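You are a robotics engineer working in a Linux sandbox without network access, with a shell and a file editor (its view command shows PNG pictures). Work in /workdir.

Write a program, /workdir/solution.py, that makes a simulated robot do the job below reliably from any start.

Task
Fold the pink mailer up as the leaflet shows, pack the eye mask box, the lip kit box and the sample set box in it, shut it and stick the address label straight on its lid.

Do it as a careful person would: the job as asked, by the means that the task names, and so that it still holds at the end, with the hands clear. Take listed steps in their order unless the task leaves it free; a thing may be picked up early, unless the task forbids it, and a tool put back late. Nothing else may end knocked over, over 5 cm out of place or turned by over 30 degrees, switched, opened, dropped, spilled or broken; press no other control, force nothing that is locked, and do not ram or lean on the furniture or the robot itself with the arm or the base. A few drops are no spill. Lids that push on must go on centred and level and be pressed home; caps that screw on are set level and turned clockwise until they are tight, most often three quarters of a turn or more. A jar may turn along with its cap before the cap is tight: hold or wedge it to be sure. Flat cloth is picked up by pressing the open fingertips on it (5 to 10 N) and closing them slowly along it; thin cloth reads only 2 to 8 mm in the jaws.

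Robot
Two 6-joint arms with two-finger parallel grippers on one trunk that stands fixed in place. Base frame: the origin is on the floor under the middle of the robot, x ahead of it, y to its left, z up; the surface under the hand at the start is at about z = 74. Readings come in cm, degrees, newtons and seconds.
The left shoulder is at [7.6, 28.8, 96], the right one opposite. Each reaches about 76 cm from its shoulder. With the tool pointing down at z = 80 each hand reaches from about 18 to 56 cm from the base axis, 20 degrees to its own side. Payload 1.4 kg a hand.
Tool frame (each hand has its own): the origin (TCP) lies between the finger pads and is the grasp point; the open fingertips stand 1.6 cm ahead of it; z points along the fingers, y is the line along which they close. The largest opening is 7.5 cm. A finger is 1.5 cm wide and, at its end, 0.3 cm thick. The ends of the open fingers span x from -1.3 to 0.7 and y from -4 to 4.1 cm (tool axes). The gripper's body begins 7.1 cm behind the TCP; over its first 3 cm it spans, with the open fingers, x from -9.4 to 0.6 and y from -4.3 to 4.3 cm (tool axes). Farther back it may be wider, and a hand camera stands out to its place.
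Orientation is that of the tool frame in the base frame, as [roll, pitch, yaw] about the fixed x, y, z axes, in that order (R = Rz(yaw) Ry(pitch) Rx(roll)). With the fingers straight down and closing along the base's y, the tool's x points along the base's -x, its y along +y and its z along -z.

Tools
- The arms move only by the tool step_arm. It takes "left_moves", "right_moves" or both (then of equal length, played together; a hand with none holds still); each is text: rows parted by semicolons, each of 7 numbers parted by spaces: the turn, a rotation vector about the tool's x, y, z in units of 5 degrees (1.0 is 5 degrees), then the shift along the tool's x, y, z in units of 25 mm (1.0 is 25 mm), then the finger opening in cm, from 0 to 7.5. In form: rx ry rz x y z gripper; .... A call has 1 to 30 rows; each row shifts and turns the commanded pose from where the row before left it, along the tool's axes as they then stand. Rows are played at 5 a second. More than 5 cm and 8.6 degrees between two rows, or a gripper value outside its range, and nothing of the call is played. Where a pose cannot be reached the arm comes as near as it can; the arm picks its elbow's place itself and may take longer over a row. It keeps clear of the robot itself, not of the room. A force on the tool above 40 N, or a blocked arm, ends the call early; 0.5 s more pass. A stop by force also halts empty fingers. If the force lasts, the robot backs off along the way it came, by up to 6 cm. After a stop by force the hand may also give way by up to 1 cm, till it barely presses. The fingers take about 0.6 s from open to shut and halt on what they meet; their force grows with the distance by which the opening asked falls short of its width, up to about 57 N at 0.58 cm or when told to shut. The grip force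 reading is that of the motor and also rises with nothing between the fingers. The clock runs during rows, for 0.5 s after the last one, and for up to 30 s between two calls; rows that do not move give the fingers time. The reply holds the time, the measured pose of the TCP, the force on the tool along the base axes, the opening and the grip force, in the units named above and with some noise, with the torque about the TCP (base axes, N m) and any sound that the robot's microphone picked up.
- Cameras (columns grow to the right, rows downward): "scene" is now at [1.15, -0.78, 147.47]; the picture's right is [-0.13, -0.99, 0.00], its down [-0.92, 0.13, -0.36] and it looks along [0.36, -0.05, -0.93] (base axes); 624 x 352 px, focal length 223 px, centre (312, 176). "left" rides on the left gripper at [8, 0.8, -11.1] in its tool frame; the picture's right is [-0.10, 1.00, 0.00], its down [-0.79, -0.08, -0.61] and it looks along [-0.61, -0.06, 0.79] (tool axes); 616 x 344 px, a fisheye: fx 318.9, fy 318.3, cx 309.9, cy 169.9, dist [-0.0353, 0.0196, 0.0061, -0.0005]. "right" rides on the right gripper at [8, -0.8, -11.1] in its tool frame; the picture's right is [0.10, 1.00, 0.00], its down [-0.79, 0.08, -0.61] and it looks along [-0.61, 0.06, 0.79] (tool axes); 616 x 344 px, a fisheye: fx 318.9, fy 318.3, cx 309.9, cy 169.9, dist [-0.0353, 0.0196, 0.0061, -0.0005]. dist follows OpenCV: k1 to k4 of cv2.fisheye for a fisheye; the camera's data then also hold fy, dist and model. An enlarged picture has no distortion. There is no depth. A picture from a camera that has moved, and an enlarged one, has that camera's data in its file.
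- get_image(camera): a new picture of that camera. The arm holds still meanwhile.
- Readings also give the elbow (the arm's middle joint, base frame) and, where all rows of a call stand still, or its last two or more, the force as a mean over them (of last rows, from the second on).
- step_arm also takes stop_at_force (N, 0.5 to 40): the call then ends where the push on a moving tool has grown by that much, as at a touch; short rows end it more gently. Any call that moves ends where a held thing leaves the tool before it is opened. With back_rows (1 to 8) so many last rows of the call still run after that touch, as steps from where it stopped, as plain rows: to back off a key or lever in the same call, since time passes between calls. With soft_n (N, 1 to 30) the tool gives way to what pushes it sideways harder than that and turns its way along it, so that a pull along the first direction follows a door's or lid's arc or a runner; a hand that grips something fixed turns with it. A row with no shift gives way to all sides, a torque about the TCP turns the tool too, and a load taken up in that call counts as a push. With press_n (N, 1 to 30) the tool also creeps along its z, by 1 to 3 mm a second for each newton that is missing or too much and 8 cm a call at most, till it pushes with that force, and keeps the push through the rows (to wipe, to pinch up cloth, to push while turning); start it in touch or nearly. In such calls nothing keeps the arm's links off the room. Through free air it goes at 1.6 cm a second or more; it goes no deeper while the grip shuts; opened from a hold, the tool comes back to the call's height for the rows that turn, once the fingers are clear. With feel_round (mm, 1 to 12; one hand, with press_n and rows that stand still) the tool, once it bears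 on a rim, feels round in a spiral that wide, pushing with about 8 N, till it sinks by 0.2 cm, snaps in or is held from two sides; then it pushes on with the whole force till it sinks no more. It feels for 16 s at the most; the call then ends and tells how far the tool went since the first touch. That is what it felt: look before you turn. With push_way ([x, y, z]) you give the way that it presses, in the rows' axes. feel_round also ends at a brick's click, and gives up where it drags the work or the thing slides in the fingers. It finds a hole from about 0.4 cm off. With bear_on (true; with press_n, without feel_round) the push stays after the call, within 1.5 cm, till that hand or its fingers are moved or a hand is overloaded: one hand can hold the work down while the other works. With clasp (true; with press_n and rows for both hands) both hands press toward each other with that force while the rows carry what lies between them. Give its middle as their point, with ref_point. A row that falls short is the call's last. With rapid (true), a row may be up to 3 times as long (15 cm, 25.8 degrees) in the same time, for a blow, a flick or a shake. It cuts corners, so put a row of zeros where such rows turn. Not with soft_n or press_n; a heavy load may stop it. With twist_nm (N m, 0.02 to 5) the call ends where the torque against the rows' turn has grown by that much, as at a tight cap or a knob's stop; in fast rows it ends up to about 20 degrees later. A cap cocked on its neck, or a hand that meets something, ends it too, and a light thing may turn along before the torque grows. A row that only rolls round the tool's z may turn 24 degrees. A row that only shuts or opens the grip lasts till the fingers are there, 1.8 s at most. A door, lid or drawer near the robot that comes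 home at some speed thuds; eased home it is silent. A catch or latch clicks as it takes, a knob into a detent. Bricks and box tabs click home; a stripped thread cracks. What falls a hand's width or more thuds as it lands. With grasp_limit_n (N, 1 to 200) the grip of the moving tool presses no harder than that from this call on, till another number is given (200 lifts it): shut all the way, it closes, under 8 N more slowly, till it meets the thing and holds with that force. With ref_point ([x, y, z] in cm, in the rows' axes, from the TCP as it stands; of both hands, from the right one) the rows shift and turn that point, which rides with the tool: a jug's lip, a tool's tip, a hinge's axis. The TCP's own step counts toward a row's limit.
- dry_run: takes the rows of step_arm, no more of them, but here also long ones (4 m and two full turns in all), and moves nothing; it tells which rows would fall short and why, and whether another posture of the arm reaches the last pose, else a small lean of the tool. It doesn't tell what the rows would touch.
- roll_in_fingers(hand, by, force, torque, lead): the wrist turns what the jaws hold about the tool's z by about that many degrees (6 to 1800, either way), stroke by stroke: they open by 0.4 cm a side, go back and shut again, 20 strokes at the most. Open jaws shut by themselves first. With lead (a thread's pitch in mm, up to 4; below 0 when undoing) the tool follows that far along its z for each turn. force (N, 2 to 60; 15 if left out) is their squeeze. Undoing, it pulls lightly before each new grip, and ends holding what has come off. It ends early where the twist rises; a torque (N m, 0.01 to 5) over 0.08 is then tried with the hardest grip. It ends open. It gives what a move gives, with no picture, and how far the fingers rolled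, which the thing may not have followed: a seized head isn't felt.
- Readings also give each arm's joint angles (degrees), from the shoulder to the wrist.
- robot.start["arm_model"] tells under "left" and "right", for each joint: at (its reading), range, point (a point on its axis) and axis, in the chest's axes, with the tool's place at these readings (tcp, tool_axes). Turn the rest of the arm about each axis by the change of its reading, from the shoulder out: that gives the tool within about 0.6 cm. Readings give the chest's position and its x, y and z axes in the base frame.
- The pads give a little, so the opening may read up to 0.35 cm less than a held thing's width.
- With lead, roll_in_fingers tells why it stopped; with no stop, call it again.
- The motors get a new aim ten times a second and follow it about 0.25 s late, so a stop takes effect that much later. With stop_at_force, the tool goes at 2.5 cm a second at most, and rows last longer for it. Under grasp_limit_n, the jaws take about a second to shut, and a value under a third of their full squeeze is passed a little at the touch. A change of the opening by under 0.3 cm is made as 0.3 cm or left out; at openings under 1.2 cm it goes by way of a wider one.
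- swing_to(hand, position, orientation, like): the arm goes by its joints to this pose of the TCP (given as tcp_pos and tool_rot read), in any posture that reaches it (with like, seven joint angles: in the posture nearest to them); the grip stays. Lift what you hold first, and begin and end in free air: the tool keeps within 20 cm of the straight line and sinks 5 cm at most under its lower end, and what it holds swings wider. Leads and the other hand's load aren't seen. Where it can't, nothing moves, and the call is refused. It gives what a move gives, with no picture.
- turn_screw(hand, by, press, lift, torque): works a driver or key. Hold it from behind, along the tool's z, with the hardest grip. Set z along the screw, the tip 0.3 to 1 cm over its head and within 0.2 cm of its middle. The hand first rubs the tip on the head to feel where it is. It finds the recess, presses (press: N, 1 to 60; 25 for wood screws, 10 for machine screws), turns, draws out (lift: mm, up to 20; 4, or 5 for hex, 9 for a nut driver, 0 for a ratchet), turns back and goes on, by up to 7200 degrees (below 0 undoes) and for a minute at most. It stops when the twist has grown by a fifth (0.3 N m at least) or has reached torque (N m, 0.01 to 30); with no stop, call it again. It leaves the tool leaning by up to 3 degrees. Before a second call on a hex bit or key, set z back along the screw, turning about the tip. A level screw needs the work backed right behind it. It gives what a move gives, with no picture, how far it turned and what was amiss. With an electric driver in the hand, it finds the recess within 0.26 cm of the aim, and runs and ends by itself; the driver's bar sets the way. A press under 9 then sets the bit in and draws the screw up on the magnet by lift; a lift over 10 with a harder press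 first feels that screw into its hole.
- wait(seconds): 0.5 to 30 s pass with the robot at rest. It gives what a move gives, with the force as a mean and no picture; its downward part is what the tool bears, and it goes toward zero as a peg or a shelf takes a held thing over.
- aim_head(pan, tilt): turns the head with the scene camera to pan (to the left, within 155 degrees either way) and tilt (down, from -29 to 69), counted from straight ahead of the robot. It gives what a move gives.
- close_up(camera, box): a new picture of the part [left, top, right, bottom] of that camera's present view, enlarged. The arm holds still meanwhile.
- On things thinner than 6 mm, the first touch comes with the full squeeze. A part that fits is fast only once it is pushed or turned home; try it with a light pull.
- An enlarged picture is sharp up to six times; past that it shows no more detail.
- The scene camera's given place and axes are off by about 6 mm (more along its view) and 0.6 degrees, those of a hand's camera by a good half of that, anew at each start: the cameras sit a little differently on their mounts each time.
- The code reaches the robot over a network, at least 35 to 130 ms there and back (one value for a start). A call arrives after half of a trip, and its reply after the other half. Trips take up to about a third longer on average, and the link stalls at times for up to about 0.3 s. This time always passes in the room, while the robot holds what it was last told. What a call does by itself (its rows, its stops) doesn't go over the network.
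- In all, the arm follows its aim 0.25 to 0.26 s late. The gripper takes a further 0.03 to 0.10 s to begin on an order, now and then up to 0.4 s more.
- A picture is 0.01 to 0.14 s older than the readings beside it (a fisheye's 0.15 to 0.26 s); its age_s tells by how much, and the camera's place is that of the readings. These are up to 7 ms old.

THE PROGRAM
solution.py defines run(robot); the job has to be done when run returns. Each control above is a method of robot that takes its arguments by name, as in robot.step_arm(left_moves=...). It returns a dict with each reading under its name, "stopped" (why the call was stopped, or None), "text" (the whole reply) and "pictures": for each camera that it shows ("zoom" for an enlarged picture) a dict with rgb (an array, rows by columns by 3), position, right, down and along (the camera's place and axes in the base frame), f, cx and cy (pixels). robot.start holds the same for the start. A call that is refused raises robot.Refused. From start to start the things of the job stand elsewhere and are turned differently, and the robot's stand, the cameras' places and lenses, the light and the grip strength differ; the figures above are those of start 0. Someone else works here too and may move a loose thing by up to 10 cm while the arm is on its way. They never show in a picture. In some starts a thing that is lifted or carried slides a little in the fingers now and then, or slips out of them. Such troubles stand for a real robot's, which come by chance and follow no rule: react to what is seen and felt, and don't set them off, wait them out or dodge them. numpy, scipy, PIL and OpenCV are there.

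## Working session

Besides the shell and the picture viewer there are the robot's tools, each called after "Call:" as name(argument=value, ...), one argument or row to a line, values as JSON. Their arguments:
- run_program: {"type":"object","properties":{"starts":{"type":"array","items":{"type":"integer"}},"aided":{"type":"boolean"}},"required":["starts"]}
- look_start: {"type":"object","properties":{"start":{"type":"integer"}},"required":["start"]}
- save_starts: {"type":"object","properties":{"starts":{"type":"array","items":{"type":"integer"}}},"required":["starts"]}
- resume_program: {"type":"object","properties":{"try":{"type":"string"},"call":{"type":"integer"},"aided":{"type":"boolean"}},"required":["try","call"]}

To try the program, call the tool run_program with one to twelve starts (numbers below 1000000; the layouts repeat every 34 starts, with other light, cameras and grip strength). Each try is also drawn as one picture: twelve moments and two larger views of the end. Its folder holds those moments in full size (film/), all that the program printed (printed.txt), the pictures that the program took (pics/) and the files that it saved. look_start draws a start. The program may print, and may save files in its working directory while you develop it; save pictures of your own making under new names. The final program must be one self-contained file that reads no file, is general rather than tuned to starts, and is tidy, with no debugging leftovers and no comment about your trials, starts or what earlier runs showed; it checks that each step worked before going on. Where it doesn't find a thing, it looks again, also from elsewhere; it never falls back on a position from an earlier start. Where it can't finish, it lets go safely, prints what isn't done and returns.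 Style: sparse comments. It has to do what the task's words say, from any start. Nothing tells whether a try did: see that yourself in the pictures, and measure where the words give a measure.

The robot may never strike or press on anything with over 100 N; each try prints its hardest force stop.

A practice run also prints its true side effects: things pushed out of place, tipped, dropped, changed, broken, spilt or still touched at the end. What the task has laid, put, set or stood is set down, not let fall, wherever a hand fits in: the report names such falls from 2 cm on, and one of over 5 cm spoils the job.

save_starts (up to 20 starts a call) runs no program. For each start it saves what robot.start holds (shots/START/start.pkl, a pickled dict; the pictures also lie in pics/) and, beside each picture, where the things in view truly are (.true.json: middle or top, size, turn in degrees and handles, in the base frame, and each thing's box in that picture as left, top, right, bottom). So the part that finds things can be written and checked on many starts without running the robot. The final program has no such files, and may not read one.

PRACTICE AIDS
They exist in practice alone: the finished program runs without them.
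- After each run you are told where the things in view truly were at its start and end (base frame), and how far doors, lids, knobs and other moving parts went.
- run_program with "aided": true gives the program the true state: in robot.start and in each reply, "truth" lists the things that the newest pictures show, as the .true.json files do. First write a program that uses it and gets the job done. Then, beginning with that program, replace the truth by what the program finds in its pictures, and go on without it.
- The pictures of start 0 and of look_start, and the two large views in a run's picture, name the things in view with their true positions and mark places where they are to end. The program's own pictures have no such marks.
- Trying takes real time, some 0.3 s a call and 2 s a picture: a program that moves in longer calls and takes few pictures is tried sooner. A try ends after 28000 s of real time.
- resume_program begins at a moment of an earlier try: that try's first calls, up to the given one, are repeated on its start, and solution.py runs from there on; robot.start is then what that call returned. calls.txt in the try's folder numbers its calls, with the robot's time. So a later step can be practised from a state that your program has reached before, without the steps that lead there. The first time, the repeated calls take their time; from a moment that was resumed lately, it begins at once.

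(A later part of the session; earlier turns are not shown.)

```bash
cd /workdir && sed -n 500,1100p solution.py
```

```text
        if arm:
            self.q, self.opening = arm.q, arm.opening
            self.mount = (self.given[0] - arm.read_p) @ arm.read_R, self.given[1] @ arm.read_R
        self.place()

    def pose(self, error):
        if not self.arm:
            eye, axes = self.given
            return eye + error[:3] @ axes, turn(error[3:]).T @ axes
        p, R = self.arm.true_pose(self.q, error)
        return p + R @ (self.mount[0] + error[12:15]), self.mount[1] @ turn(error[15:]).T @ R.T

    def place(self, error=None, slip=np.zeros(6)):
        """Set the camera's pose from the calibration and a small slip of this one picture."""
        if error is None:
            error = self.arm.error if self.arm else self.rig.head_error
        eye, axes = self.pose(error)
        self.eye, self.axes = eye + slip[:3], axes @ turn(slip[3:]).T

    def pose_jacobian(self, error):
        eye, axes = self.pose(error)
        moved = [self.pose(error + 0.1 * e) for e in np.eye(len(error))]
        return np.array([np.r_[p - eye, rotvec(a.T @ axes)] for p, a in moved]).T / 0.1

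    def px(self, points):
        d, pic = (np.asarray(points, float) - self.eye) @ self.axes.T, self.pic
        if pic.get("model") == "fisheye":
            r = np.hypot(d[..., 0], d[..., 1]) + 1e-9
            t = np.arctan2(r, d[..., 2])
            scale = t * np.polyval(np.r_[pic["dist"][::-1], 1], t * t) / r
        else:
            scale = 1 / np.maximum(d[..., 2], 1e-3)
        return d[..., :2] * scale[..., None] * (pic["f"], pic.get("fy", pic["f"])) + (pic["cx"] - 0.5, pic["cy"] - 0.5)

    def rays(self, px):
        pic = self.pic
        d = (np.asarray(px, float) + 0.5 - (pic["cx"], pic["cy"])) / (pic["f"], pic.get("fy", pic["f"]))
        depth = np.ones(d.shape[:-1])
        if pic.get("model") == "fisheye":
            r = t = np.linalg.norm(d, axis=-1) + 1e-9
            for _ in range(6):
                t = r / np.polyval(np.r_[pic["dist"][::-1], 1], t * t)
            depth = r / np.tan(t)
        return np.concatenate([d, depth[..., None]], -1) @ self.axes

    def on_level(self, px, z):
        rays = self.rays(px)
        return self.eye + rays * ((z - self.eye[2]) / np.minimum(rays[..., 2:], -1e-6))

    def sees(self, points, border=3):
        px = self.px(points)
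        ahead = (points - self.eye) @ self.axes[2] > 2
        return ahead & (px > border).all(-1) & (px < self.size - 1 - border).all(-1)

    def hidden(self, points):
        """Which of the points lie behind an arm."""
        sight, out = points - self.eye, np.zeros(points.shape[:-1], bool)
        length = np.linalg.norm(sight, axis=-1)
        for sphere in self.arms:
            centre = sphere[:3] - self.eye
            along = np.clip(sight @ centre / length, 0, length)
            out |= centre @ centre - along * (2 * sight @ centre / length - along) < sphere[3] ** 2
        return out

    def sample(self, image, px):
        px = px.astype(np.float32)
        return cv2.remap(image, px[..., 0], px[..., 1], cv2.INTER_LINEAR, borderMode=cv2.BORDER_REPLICATE)

    def gradient(self, points, normal):
        """How the picture's coordinate along each normal grows as the point moves."""
        return np.stack([((self.px(points + 0.01 * e) - self.px(points - 0.01 * e)) * normal).sum(-1) / 0.02
                         for e in np.eye(3)], -1)


# The blank in flat coordinates: u along the floor, v towards the lid, z up from the table.
CARD = 0.3
WALL = 6.3


def _panels():
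    ear = [(8.98, 6.25), (14.1, 6.25), (14.42, 6.6), (14.42, 10.4), (12.0, 11.72), (8.98, 11.98)]
    wing = [(8.18, 12.4), (9.3, 12.7), (10.4, 13.35), (11.5, 14.35), (12.5, 15.7), (13.5, 17.3),
            (13.5, 21.25), (8.18, 23.0)]
    tuck = [(7.72, 23.64), (7.72, 27.3), (7.55, 28.1), (7.1, 28.75), (6.5, 29.17), (5.7, 29.32)]

    def flip(outline, a, b=1):
        return [(a * u, b * v) for u, v in outline]

    def both(outline):
        return outline + flip(outline, -1)[::-1]

    # name: parent, point on the crease, its axis, outline
    out = {"floor": (None, (0, 0), (1, 0), both([(9.33, -5.9), (9.33, 5.9)])),
           "front": ("floor", (0, -5.9), (-1, 0),
                     both([(9.0, -5.9), (9.0, -12.12), (1.05, -12.12), (0.85, -11.5), (0.35, -11.1)])),
           "back": ("floor", (0, 5.9), (1, 0), both([(9.0, 5.9), (9.0, 12.19)])),
           "lid": ("back", (0, 12.19), (1, 0), both([(8.18, 12.19), (8.18, 23.64)])),
           "tuck": ("lid", (0, 23.64), (1, 0), both(tuck))}
    for side, k in (("R", 1), ("L", -1)):
        for name, parent, u, outline in (
                ("outer", "floor", 9.33, [(9.33, -6.0), (15.63, -6.0), (15.63, 6.0), (9.33, 6.0)]),
                ("top", "outer" + side, 15.63, [(15.63, -5.6), (16.31, -5.6), (16.31, 5.6), (15.63, 5.6)]),
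                ("inner", "top" + side, 16.31, [(16.31, -5.6), (22.42, -5.3), (22.42, 5.3), (16.31, 5.6)]),
                ("earF", "front", 8.98, flip(ear, 1, -1)), ("earB", "back", 8.98, ear), ("wing", "lid", 8.18, wing)):
            out[name + side] = (parent, (u * k, 0), (0, -k), flip(outline, k))
    return out


PANELS = _panels()
NAMES = list(PANELS)
CORNERS = np.cumsum([0] + [len(panel[3]) for panel in PANELS.values()])


def _carries():
    """carries[i, j]: the crease of panel i moves panel j."""
    out = np.eye(len(NAMES), dtype=bool)
    for j, name in enumerate(NAMES[1:], 1):
        out[:, j] |= out[:, NAMES.index(PANELS[name][0])]
    return out


def _layout():
    ids = np.full((1000, 1000), -1, np.int8)
    for i, name in enumerate(NAMES):
        mask = np.zeros(ids.shape, np.uint8)
        cv2.fillPoly(mask, [np.round((np.array(PANELS[name][3]) + (25, 15)) * 320).astype(np.int32)], 1, shift=4)
        ids[mask > 0] = i
    return ids


CARRIES = _carries()
LAYOUT = _layout()


def panel_at(uv):
    cell = np.clip(np.round((uv + (25, 15)) * 20), 0, 999).astype(int)
    return LAYOUT[cell[..., 1], cell[..., 0]]


def _edge_samples(step=0.6):
    """Rows of: panel, u, v, outward direction, the panel across the crease or -1."""
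    rows = []
    for i, name in enumerate(NAMES):
        outline = np.array(PANELS[name][3])
        for a, b in zip(outline, np.roll(outline, -1, 0)):
            count = max(1, int(np.linalg.norm(b - a) / step))
            normal = unit([(b - a)[1], (a - b)[0]])
            for t in (np.arange(count) + 0.5) / count:
                p = a + (b - a) * t
                out = normal if panel_at(p - 0.15 * normal) == i else -normal
                other = int(panel_at(p + 0.12 * out))
                joined = other >= 0 and (PANELS[NAMES[other]][0] == name or PANELS[name][0] == NAMES[other])
                rows.append((i, *p, *out, other if joined else -1))
    return np.array(rows)


EDGES = _edge_samples()


class Mailer:
    """Pose of the mailer's floor and the angles of its creases."""

    def __init__(self, R, t, angles=None):
        self.R, self.t = R, np.array(t, float)
        self.angles = {**dict.fromkeys(NAMES[1:], 0.0), **(angles or {})}
        frames = {"floor": (self.R, self.t)}
        self.pivots, self.axes = np.zeros((2, len(NAMES), 3))
        for i, name in enumerate(NAMES[1:], 1):
            parent, point, axis, _ = PANELS[name]
            pivot, Q = V(*point, CARD / 2), turn(V(*axis, 0) * self.angles[name])
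            R, t = frames[parent]
            frames[name] = R @ Q, t + R @ (pivot - Q @ pivot)
            self.pivots[i], self.axes[i] = R @ pivot + t, R @ V(*axis, 0)
        self.Rs, self.ts = (np.array(part) for part in zip(*frames.values()))

    @classmethod
    def lying(cls, x, y, yaw, angles=None):
        return cls(rz(yaw), V(x, y, TABLE), angles)

    def __call__(self, u, v, z=0.0):
        return self.t + self.R @ V(u, v, z)

    def __getitem__(self, crease):
        return self.angles[crease]

    def local(self, points):
        return (np.asarray(points) - self.t) @ self.R

    @property
    def yaw(self):
        return bearing(self.R[:, 0])

    @property
    def centre(self):
        """The middle of the back wall's crease, about which the blank balances."""
        return self(0, 5.9)

    def frame(self, panel):
        return self.Rs[NAMES.index(panel)]

    def bent(self, **angles):
        return Mailer(self.R, self.t, {**self.angles, **angles})

    def placed(self, centre, R):
        return Mailer(R, centre - 5.9 * R[:, 1], self.angles)

    def towards(self, other, share):
        """That share of the way to the other's pose and angles."""
        moved = self.placed(self.centre + share * (other.centre - self.centre),
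                            turn(share * rotvec(other.R @ self.R.T)) @ self.R)
        return moved.bent(**{name: a + share * (other[name] - a) for name, a in self.angles.items()})

    def rim(self):
        k = EDGES[::3, 0].astype(int)
        return np.einsum("nij,nj->ni", self.Rs[k, :, :2], EDGES[::3, 1:3]) + self.ts[k]

    def outlines(self):
        """The corners of all panels, panel after panel."""
        return np.vstack([np.array(PANELS[name][3]) @ R.T[:2] + t + CARD / 2 * R[:, 2]
                          for name, R, t in zip(NAMES, self.Rs, self.ts)])

    def on(self, panel, u, v, z=CARD / 2):
        i = NAMES.index(panel)
        return self.Rs[i] @ V(u, v, z) + self.ts[i]

    def blocks(self, *panels):
        out = []
        for name in panels or NAMES:
            outline = np.array(PANELS[name][3])
            low, high = outline.min(0), outline.max(0)
            out.append(Block(self.on(name, *(low + high) / 2), self.frame(name), V(*(high - low) / 2, CARD / 2)))
        return out

    def first_hit(self, eye, points, skip=None):
        """Along the rays from the eye through the points: the nearest panel and its range (1 at the point)."""
        start = np.einsum("kji,kj->ki", self.Rs, eye - self.ts)
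        way = (points - eye) @ self.Rs
        reach = (CARD / 2 - start[:, None, 2]) / np.where(np.abs(way[..., 2]) < 1e-6, 1e-6, way[..., 2])
        hit = panel_at(start[:, None, :2] + reach[..., None] * way[..., :2]) == np.arange(len(NAMES))[:, None]
        if skip is not None:
            hit[skip, np.arange(len(points))] = False
        reach = np.where(hit & (reach > 0), reach, np.inf)
        best = reach.min(0)
        return np.where(np.isfinite(best), reach.argmin(0), -1), best


Matches = namedtuple("Matches", "panel points normal offset scale plain tried")


def edge_matches(view, m, reach):
    """The model's visible edges and how far from them (px) the picture shows them, within reach (cm)."""
    k = EDGES[:, 0].astype(int)
    Rs, ts = m.Rs[k], m.ts[k]
    facing = np.sign(((view.eye - ts) * Rs[:, :, 2]).sum(1))
    points = np.einsum("nij,nj->ni", Rs, np.c_[EDGES[:, 1:3], CARD / 2 * (1 + facing)]) + ts
    outward = np.einsum("nij,nj->ni", Rs[:, :, :2], EDGES[:, 3:5])
    sight = points - view.eye
    dist = np.linalg.norm(sight, axis=1)
    across = np.cross(sight, np.cross(outward, Rs[:, :, 2]))
    across *= (np.sign((across * outward).sum(1)) / (np.linalg.norm(across, axis=1) + 1e-9))[:, None]
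    ok = view.sees(points) & (np.abs((Rs[:, :, 2] * sight).sum(1)) > 0.12 * dist)
    ok &= m.first_hit(view.eye, points - 0.15 * outward, k)[1] > 1 - 0.25 / dist
    ok &= np.maximum(*[m.first_hit(view.eye, points + s * across, k)[0] for s in (0.35, 0.7)]) < 0
    if not ok.any():
        return None
    k, points, across, dist = k[ok], points[ok], across[ok], dist[ok]
    px = view.px(points)
    along = view.px(points + 0.1 * np.cross(outward, Rs[:, :, 2])[ok]) - px
    normal = along[:, ::-1] * (1, -1) / (np.linalg.norm(along, axis=1)[:, None] + 1e-9)
    normal *= np.sign((normal * (view.px(points + 0.1 * across) - px)).sum(1))[:, None]
    scale = view.pic["f"] / dist
    span = np.clip(reach * scale, 2.5, 45)[:, None]
    steps = np.arange(-int(span.max()) - 6, int(span.max()) + 7)
    line = px[:, None] + steps[None, :, None] * normal[:, None]
    red, light = view.sample(view.red, line), view.sample(view.light, line)
    inside = (line > 0).all(2) & (line < view.size - 1).all(2)
    s = steps[4:-4]
    slope = red[:, 3:-5] - red[:, 5:-3]
    good = (red[:, :-8] - red[:, 8:] > 0.14) & (np.abs(light[:, :-8] - light[:, 8:]) < 0.45)
    good &= (np.abs(s) <= span) & inside[:, :-8] & inside[:, 8:]
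    score = np.where(good, slope * np.exp(-0.5 * (s / span) ** 2), 0)
    row, j = np.arange(len(k)), np.clip(score.argmax(1), 1, len(s) - 2)
    a, b, c = slope[row, j - 1], slope[row, j], slope[row, j + 1]
    found = (score[row, j] > 0.03) & (b >= a) & (b >= c)
    offset = s[j] + np.clip(0.5 * (a - c) / np.minimum(a - 2 * b + c, -1e-6), -0.5, 0.5)
    plain = ~view.hidden(points)
    return Matches(k[found], points[found], normal[found], offset[found], scale[found], plain[found], plain.sum())


def fingertip(view, k):
    """Where a hand's camera shows the end of an open finger against the pink card, or None."""
    p, R = view.arm.true_pose(view.q)
    x, y = np.round(view.px(p + R @ V(0.6, k * 3.9, 1.62))).astype(int) - 28
    patch = cv2.resize(view.rgb[y:y + 56, x:x + 56, 0], None, fx=4, fy=4, interpolation=cv2.INTER_CUBIC)
    finger, ground = np.percentile(patch[-24:], 15), np.median(patch[:40])
    if np.percentile(view.red[y:y + 20, x + 8:x + 48], 5) < 0.15:
        return None
    count, labels, stats, _ = cv2.connectedComponentsWithStats((patch < (finger + ground) / 2).astype(np.uint8))
    if count < 2 or ground < 1.7 * finger:
        return None
    rows, columns = np.nonzero(labels == 1 + stats[1:, cv2.CC_STAT_AREA].argmax())
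    top = rows.min()
    end = columns[rows < top + 12]
    around = patch[max(0, top - 40):max(1, top - 12), max(0, end.min() - 24):end.max() + 24]
    if top < 30 or rows.max() < len(patch) - 1 or np.ptp(end) > 48 or around.min() < 0.8 * ground:
        return None
    return V(x, y) + (V(end.mean(), top) - 1.5) / 4


def calibrate_camera(arm, views):
    """Fit the hand camera's mount to the fingertips: the arm's errors and their information matrix."""
    info = np.diag(arm.SPREAD ** -2.0)
    seen = {k: [px for px in (fingertip(view, k) for view in views) if px is not None] for k in (-1, 1)}
    seen = {k: np.median(px, 0) for k, px in seen.items() if px}
    if not seen:
        return arm.error, info

    def misses(error):
        views[0].place(error)
        p, R = arm.true_pose(views[0].q, error)
        return np.concatenate([views[0].px(p + R @ V(0.6, k * 3.9, 1.62)) - px for k, px in seen.items()])

    miss = misses(arm.error)
    J = np.stack([misses(arm.error + 0.1 * e) - miss for e in np.eye(len(info))], 1) / 0.1
    info = info + J.T @ J
    return arm.error - np.linalg.solve(info, J.T @ miss), info


Fit = namedtuple("Fit", "mailer share count spread")


def fit_mailer(views, start, shift=1.5, spin=4.0, free=None, priors=None, lift=0.0,
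               reaches=(2.5, 1.8, 1.2, 0.8, 0.5, 0.35)):
    """Fit the mailer's pose and its free creases {name: spread} to the views.

    With priors {arm or None: (mean, information)}, the calibration of those cameras is fitted too.
    """
    free, priors = free or {}, priors or {}
    creases = [NAMES.index(name) for name in free]
    slips = [V(.1, .1, .1, .2, .2, .2) if view.arm else V(.03, .03, .03, .02, .02, .02) for view in views]
    spread = np.r_[shift, shift, 0.03 + lift, 0.1 + 4 * lift, 0.1 + 4 * lift, spin,
                   list(free.values()), np.concatenate(slips)]
    own, first, blocks = 6 + len(free), len(spread), {}
    for key, (mean, _) in priors.items():
        blocks[key], first = slice(first, first + len(mean)), first + len(mean)
    info, x = np.zeros((first, first)), np.zeros(first)
    info[:len(spread), :len(spread)] = np.diag(spread ** -2.0)
    for key, block in blocks.items():
        info[block, block] = priors[key][1]
    camera = [view.pose_jacobian(priors[view.arm][0]) if view.arm in priors else None for view in views]

    def state():
        for i, view in enumerate(views):
            error = priors[view.arm][0] + x[blocks[view.arm]] if view.arm in priors else None
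            view.place(error, x[own + 6 * i:own + 6 * i + 6])
        angles = {name: start[name] + change for name, change in zip(free, x[6:])}
        return Mailer(turn(x[3:6]) @ start.R, start.t + x[:3], {**start.angles, **angles})

    for reach in reaches:
        m, rows, found = state(), [], []
        for i, view in enumerate(views):
            e = edge_matches(view, m, reach)
            if not e or not len(e.panel):
                continue
            g = view.gradient(e.points, e.normal)
            J = np.zeros((len(g), len(x)))
            J[:, :6] = np.c_[g, np.radians(np.cross(e.points - m.t, g))]
            for j, c in enumerate(creases):
                J[:, 6 + j] = np.radians(np.cross(e.points - m.pivots[c], g) @ m.axes[c]) * CARRIES[c, e.panel]
            J[:, own + 6 * i:own + 6 * i + 6] = moved = -np.c_[g, np.radians(np.cross(e.points - view.eye, g))]
            if camera[i] is not None:
                J[:, blocks[view.arm]] = moved @ camera[i]
            rows.append(J)
            found.append((e.offset, e.scale, e.plain, [e.tried]))
        if not rows:
            return Fit(start, 0.0, 0, dict(free))
        J = np.vstack(rows)
        offset, scale, plain, tried = map(np.concatenate, zip(*found))
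        step = np.zeros(len(x))
        for _ in range(6):
            weight = 1 / (1 + ((offset - J @ step) / np.maximum(0.35 * reach * scale, 1.2)) ** 2) ** 2
            weight /= 1.5 ** 2 + (0.12 * scale) ** 2
            H = J.T @ (J * weight[:, None]) + info
            step = np.linalg.solve(H, J.T @ (weight * offset) - info @ x)
        x += step
    m = state()
    for key, block in blocks.items():
        if key:
            key.error = priors[key][0] + x[block]
        else:
            views[0].rig.head_error = priors[key][0] + x[block]
    close = np.abs(offset - J @ step) < np.maximum(1.5, 0.15 * scale)
    return Fit(m, (close & plain).sum() / max(tried.sum(), 20), int(close.sum()),
               dict(zip(free, np.sqrt(np.diag(np.linalg.inv(H)))[6:])))


class Plan:
    """The view warped onto a level plane, as seen from straight above."""

    def __init__(self, view, z, x_range, y_range, step):
        xs, ys = np.arange(*x_range, step), np.arange(*y_range, step)
        self.origin, self.step = V(xs[0], ys[0]), step
        self.points = np.stack([*np.meshgrid(xs, ys), np.full((len(ys), len(xs)), z)], -1)
        self.seen = view.sees(self.points, 1)
        px = view.px(self.points)
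        self.red, self.blue, self.light = (view.sample(image, px) for image in (view.red, view.blue, view.light))

    def xy(self, cell):
        return self.origin + self.step * np.asarray(cell, float)


def table_colour(view):
    plan = Plan(view, TABLE, (25, 60), (-45, 30), 1.0)
    grey = plan.seen & (np.abs(plan.red) < 0.2) & (np.abs(plan.blue) < 0.25) & (plan.light > 4.2)
    return [np.median(image[grey]) for image in (plan.red, plan.blue, plan.light)]


def pinkness(view):
    """1 where the picture shows pink card, -1 where it shows something else and 0 where it is too dark to tell."""
    red, blue, light = table_colour(view)
    pink = (view.red - red > 0.2) & (view.red - red < 0.9) & (view.blue - blue > -0.08)
    return np.where(pink, 1, np.where(view.light > light - 0.5, -1, 0)).astype(np.float32)


def find_blank(view):
    """Coarse pose of the flat blank and the share of it that shows pink."""
    plan = Plan(view, TABLE + CARD, (-10, 100), (-65, 70), 0.5)
    evidence = view.sample(pinkness(view), view.px(plan.points)) * plan.seen
    grid = np.stack(np.meshgrid(*[np.arange(-31, 31.1, 0.5)] * 2), -1)
    best = (-np.inf,)
    for yaw in range(-180, 180, 3):
        shape = (panel_at(grid @ rz(yaw)[:2, :2]) >= 0).astype(np.float32)
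        _, score, _, cell = cv2.minMaxLoc(cv2.matchTemplate(evidence, shape, cv2.TM_CCORR))
        best = max(best, (score / shape.sum(), *(plan.xy(cell) + 31), yaw))
    return Mailer.lying(*best[1:]), best[0]


class Silhouette:
    """Rates a mailer by the pink that it covers (cm2) and by the corrugated cut edges that it runs along (cm)."""

    def __init__(self, view, m):
        self.view, depth = view, np.linalg.norm(m.centre - view.eye)
        evidence = cv2.resize(pinkness(view), None, fx=0.5, fy=0.5, interpolation=cv2.INTER_AREA)
        rays = view.rays(np.stack(np.meshgrid(*[np.arange(0, n, 8) + 4 for n in view.size]), -1))
        behind = cv2.resize(np.uint8(view.hidden(view.eye + 1.2 * depth * rays)), evidence.shape[::-1])
        self.evidence = np.where((behind > 0) & (evidence < 0), 0, evidence) * (2 * depth / view.pic["f"]) ** 2
        grey, kernel = np.log(view.pic["rgb"].mean(-1, dtype=np.float32) + 20), np.ones((5, 5), np.uint8)
        dashes = [cv2.dilate(cv2.morphologyEx(grey, op, kernel), kernel[:3, :3])
                  for op in (cv2.MORPH_TOPHAT, cv2.MORPH_BLACKHAT)]
        self.dashes = cv2.GaussianBlur(np.clip(np.minimum(*dashes) / 0.15 - 0.4, 0, 1), (0, 0), 1.2)

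    def cover(self, outlines):
        mask = np.zeros(self.evidence.shape, np.uint8)
        for outline in np.split(np.round(4 * self.view.px(outlines)).astype(np.int32), CORNERS[1:-1]):
            cv2.fillPoly(mask, [outline], 1, shift=3)
        return self.evidence[mask > 0].sum()

    def cuts(self, m, crease):
        edges = EDGES[(EDGES[:, 5] < 0) & CARRIES[NAMES.index(crease), EDGES[:, 0].astype(int)]]
        k, eye = edges[:, 0].astype(int), self.view.eye
        points = np.einsum("nij,nj->ni", m.Rs[k], np.c_[edges[:, 1:3], np.full(len(k), CARD / 2)]) + m.ts[k]
        facing = (np.einsum("nij,nj->ni", m.Rs[k, :, :2], edges[:, 3:5]) * (eye - points)).sum(1) > 15
        shown = facing & self.view.sees(points) & (m.first_hit(eye, points, k)[1] > 0.995)
        return 0.6 * self.view.sample(self.dashes, self.view.px(points)[None])[0] @ shown

    def best_angle(self, m, crease, spread):
        """The mailer with that crease at its likeliest angle."""
        def score(change):
            bent = m.bent(**{crease: m[crease] + change})
            return 0.3 * self.cover(bent.outlines()) + 2 * self.cuts(bent, crease) - 0.4 * (change / spread) ** 2

        return m.bent(**{crease: m[crease] + max(np.linspace(-3.5, 3.5, 29) * spread, key=score)})

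    def best_place(self, m):
        """The mailer shifted and turned on the table till it covers the pink best."""
        corners, x = m.outlines() - m.centre, np.zeros(3)
        for step, count in ((3.5, 3), (1.6, 2), (0.7, 2)):
            x = max(x + step * np.mgrid[[slice(-count, count + 1)] * 3].reshape(3, -1).T * (1, 1, 3.5),
                    key=lambda x: self.cover(m.centre + V(*x[:2], 0) + corners @ rz(x[2]).T))
        return m.placed(m.centre + V(*x[:2], 0), rz(x[2]) @ m.R)


def fit_creases(views, m, shift, spin, free, lift):
    """Fit the mailer, and again from where a scan in the first view puts its looser creases."""
    fit = fit_mailer(views, m, shift, spin, free, lift=lift)
    loose = [name for name in NAMES if free.get(name, 0) >= 4]
    if not loose:
        return fit
    silhouette, m = Silhouette(views[0], m), Mailer(fit.mailer.R, fit.mailer.t, m.angles)
    for name in loose:
        m = silhouette.best_angle(m, name, free[name])
    return fit_mailer(views, m, shift, spin, {name: min(spread, 3) for name, spread in free.items()},
                      lift=lift, reaches=(1.2, 0.8, 0.5, 0.35))


class Carton(namedtuple("Carton", "name centre yaw")):
    """One of the boxes to pack; its yaw is that of its long side."""
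    # size; colour as log red and log blue over green, beyond the table's; tolerance; least brightness
    KINDS = {"eye mask box": (V(9.2, 5.2, 1.6), V(-0.42, 0.01), V(0.25, 0.25), -0.9),
             "lip kit box": (V(8.2, 4.2, 1.7), V(0.9, 0.05), V(0.43, 0.3), -1.6),
             "sample set box": (V(7.0, 4.6, 1.7), V(0.065, -0.125), V(0.08, 0.07), -0.3)}

    @property
    def size(self):
        return self.KINDS[self.name][0]

    @property
    def block(self):
        return Block(self.centre, rz(self.yaw), self.size / 2)

    def points(self, shares):
        return self.centre + (np.asarray(shares) * self.size / 2) @ rz(self.yaw).T

    def rim(self):
        return self.points([(a, b, 0) for a in np.linspace(-1, 1, 7) for b in np.linspace(-1, 1, 5)])


def match_carton(view, plan, like, name, base):
    """The carton's pose on a plan of how like it (-1 to 1) each spot is, and how well (up to 1) it matches."""
    size, like = Carton.KINDS[name][0], like.astype(np.float32)
    grid = np.stack(np.meshgrid(*[np.arange(-7.2, 7.3, 0.4)] * 2), -1)
    best = (-np.inf,)
    for yaw in range(0, 180, 9):
        beyond = (np.abs(grid @ rz(yaw)[:2, :2]) - size[:2] / 2).max(-1)
        inside, around = beyond < 0, np.abs(beyond - 1.6) < 0.5
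        shape = np.float32(inside / inside.sum() - 0.5 * around / around.sum())
        _, score, _, cell = cv2.minMaxLoc(cv2.matchTemplate(like, shape, cv2.TM_CCORR))
        best = max(best, (score, *(plan.xy(cell) + 7.2), yaw))
    close = np.linalg.norm(plan.points[..., :2] - best[1:3], axis=-1) < 8
    points, like = plan.points[close], like[close]
    # The sides show too: a ray meets the carton if it does so at any depth.
    depths = points + (points - view.eye) * np.linspace(0, size[2], 4)[:, None, None] / (view.eye[2] - base - size[2])

    def outside(x):
        return (np.abs((depths[..., :2] - x[:2]) @ rz(10 * x[2])[:2, :2]) - size[:2] / 2).max(-1)

    start = V(*best[1:3], best[3] / 10)
    x = minimize(lambda x: like @ np.tanh(outside(x).min(0) / 0.35), start, method="Nelder-Mead",
                 options=dict(initial_simplex=start + np.r_[[np.zeros(3)], 0.6 * np.eye(3)], xatol=0.02, fatol=0.1)).x
    inside, around = like[outside(x)[0] < -0.2] > 0, like[np.abs(outside(x).min(0) - 1) < 0.5] > 0
    share = inside.sum() / max(len(inside), 1) - around.sum() / max(len(around), 1)
    return Carton(name, V(*x[:2], base + size[2] / 2), 10 * x[2]), share


def find_carton(view, name, table):
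    """Find a carton anywhere on the table by its colour."""
    size, colour, tolerance, darkest = Carton.KINDS[name]
    plan = Plan(view, TABLE + size[2], (8, 84), (-68, 30), 0.4)
    red, blue, light = table_colour(view)
    off = np.hypot((plan.red - red - colour[0]) / tolerance[0], (plan.blue - blue - colour[1]) / tolerance[1])
    like = np.clip(3 * (1 - off), -1, 1)
    like[plan.light - light < darkest] = -1
    like[~plan.seen | ((plan.light - light < -0.6) & (like < 0))] = 0
    like[(np.abs(plan.points - table.centre) > table.half + 0.5)[..., :2].any(-1)] = -1
    return match_carton(view, plan, like, name, TABLE)


def refit_carton(view, carton):
    """Fit a carton near its known place, by whatever colour it has there against its surroundings."""
    base = carton.centre[2] - carton.size[2] / 2
    plan = Plan(view, base + carton.size[2], *[(c - 11, c + 11) for c in carton.centre[:2]], 0.4)
    colour = cv2.medianBlur(np.stack([plan.light, 4 * plan.red, 4 * plan.blue], -1), 3)
    beyond = (np.abs((plan.points - carton.centre) @ rz(carton.yaw)) - carton.size / 2)[..., :2].max(-1)
    parts = plan.seen & (beyond < -0.5), plan.seen & (np.abs(beyond - 2) < 0.8)
    if min(map(np.sum, parts)) < 30:
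        return carton, 0.0
    own, ground = (np.median(colour[part], 0) for part in parts)
    contrast = np.linalg.norm(own - ground)
    if contrast < 0.15:
        return carton, 0.0
    along = (colour - ground) @ (own - ground) / contrast ** 2
    aside = np.linalg.norm(colour - ground - along[..., None] * (own - ground), axis=-1) / contrast
    like = np.clip(3 * (along - np.maximum(aside, 0.45)), -1, 1)
    like = cv2.morphologyEx(np.float32(like * plan.seen), cv2.MORPH_CLOSE, np.ones((3, 3), np.uint8))
    return match_carton(view, plan, like, carton.name, base)


class Label(namedtuple("Label", "centre R")):
    """The address label; its own y runs from the end that overhangs the feeder to the other."""
    HALF = V(3.5, 4.75)
    HEIGHT, PINCH = 7.5, -3.55

    def __call__(self, x, y, z=0.0):
        return self.centre + self.R @ V(x, y, z)

    def raised(self, angle, y):
        """With its near end turned up about the line across it at y."""
        R = self.R @ rx(-angle)
        return Label(self(0, y) - R @ V(0, y, 0), R)

    def carried(self, before, after):
        return Label(*Pose(*self).carried(before, after)[:2])

    @property
    def blocks(self):
        """The feeder and the label on it."""
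        return [Block(self(0, 3.55, -self.HEIGHT / 2), self.R, V(6, 5.9, self.HEIGHT / 2)),
                Block(self.centre, self.R, V(*self.HALF, 0.1))]


def find_label(view):
```

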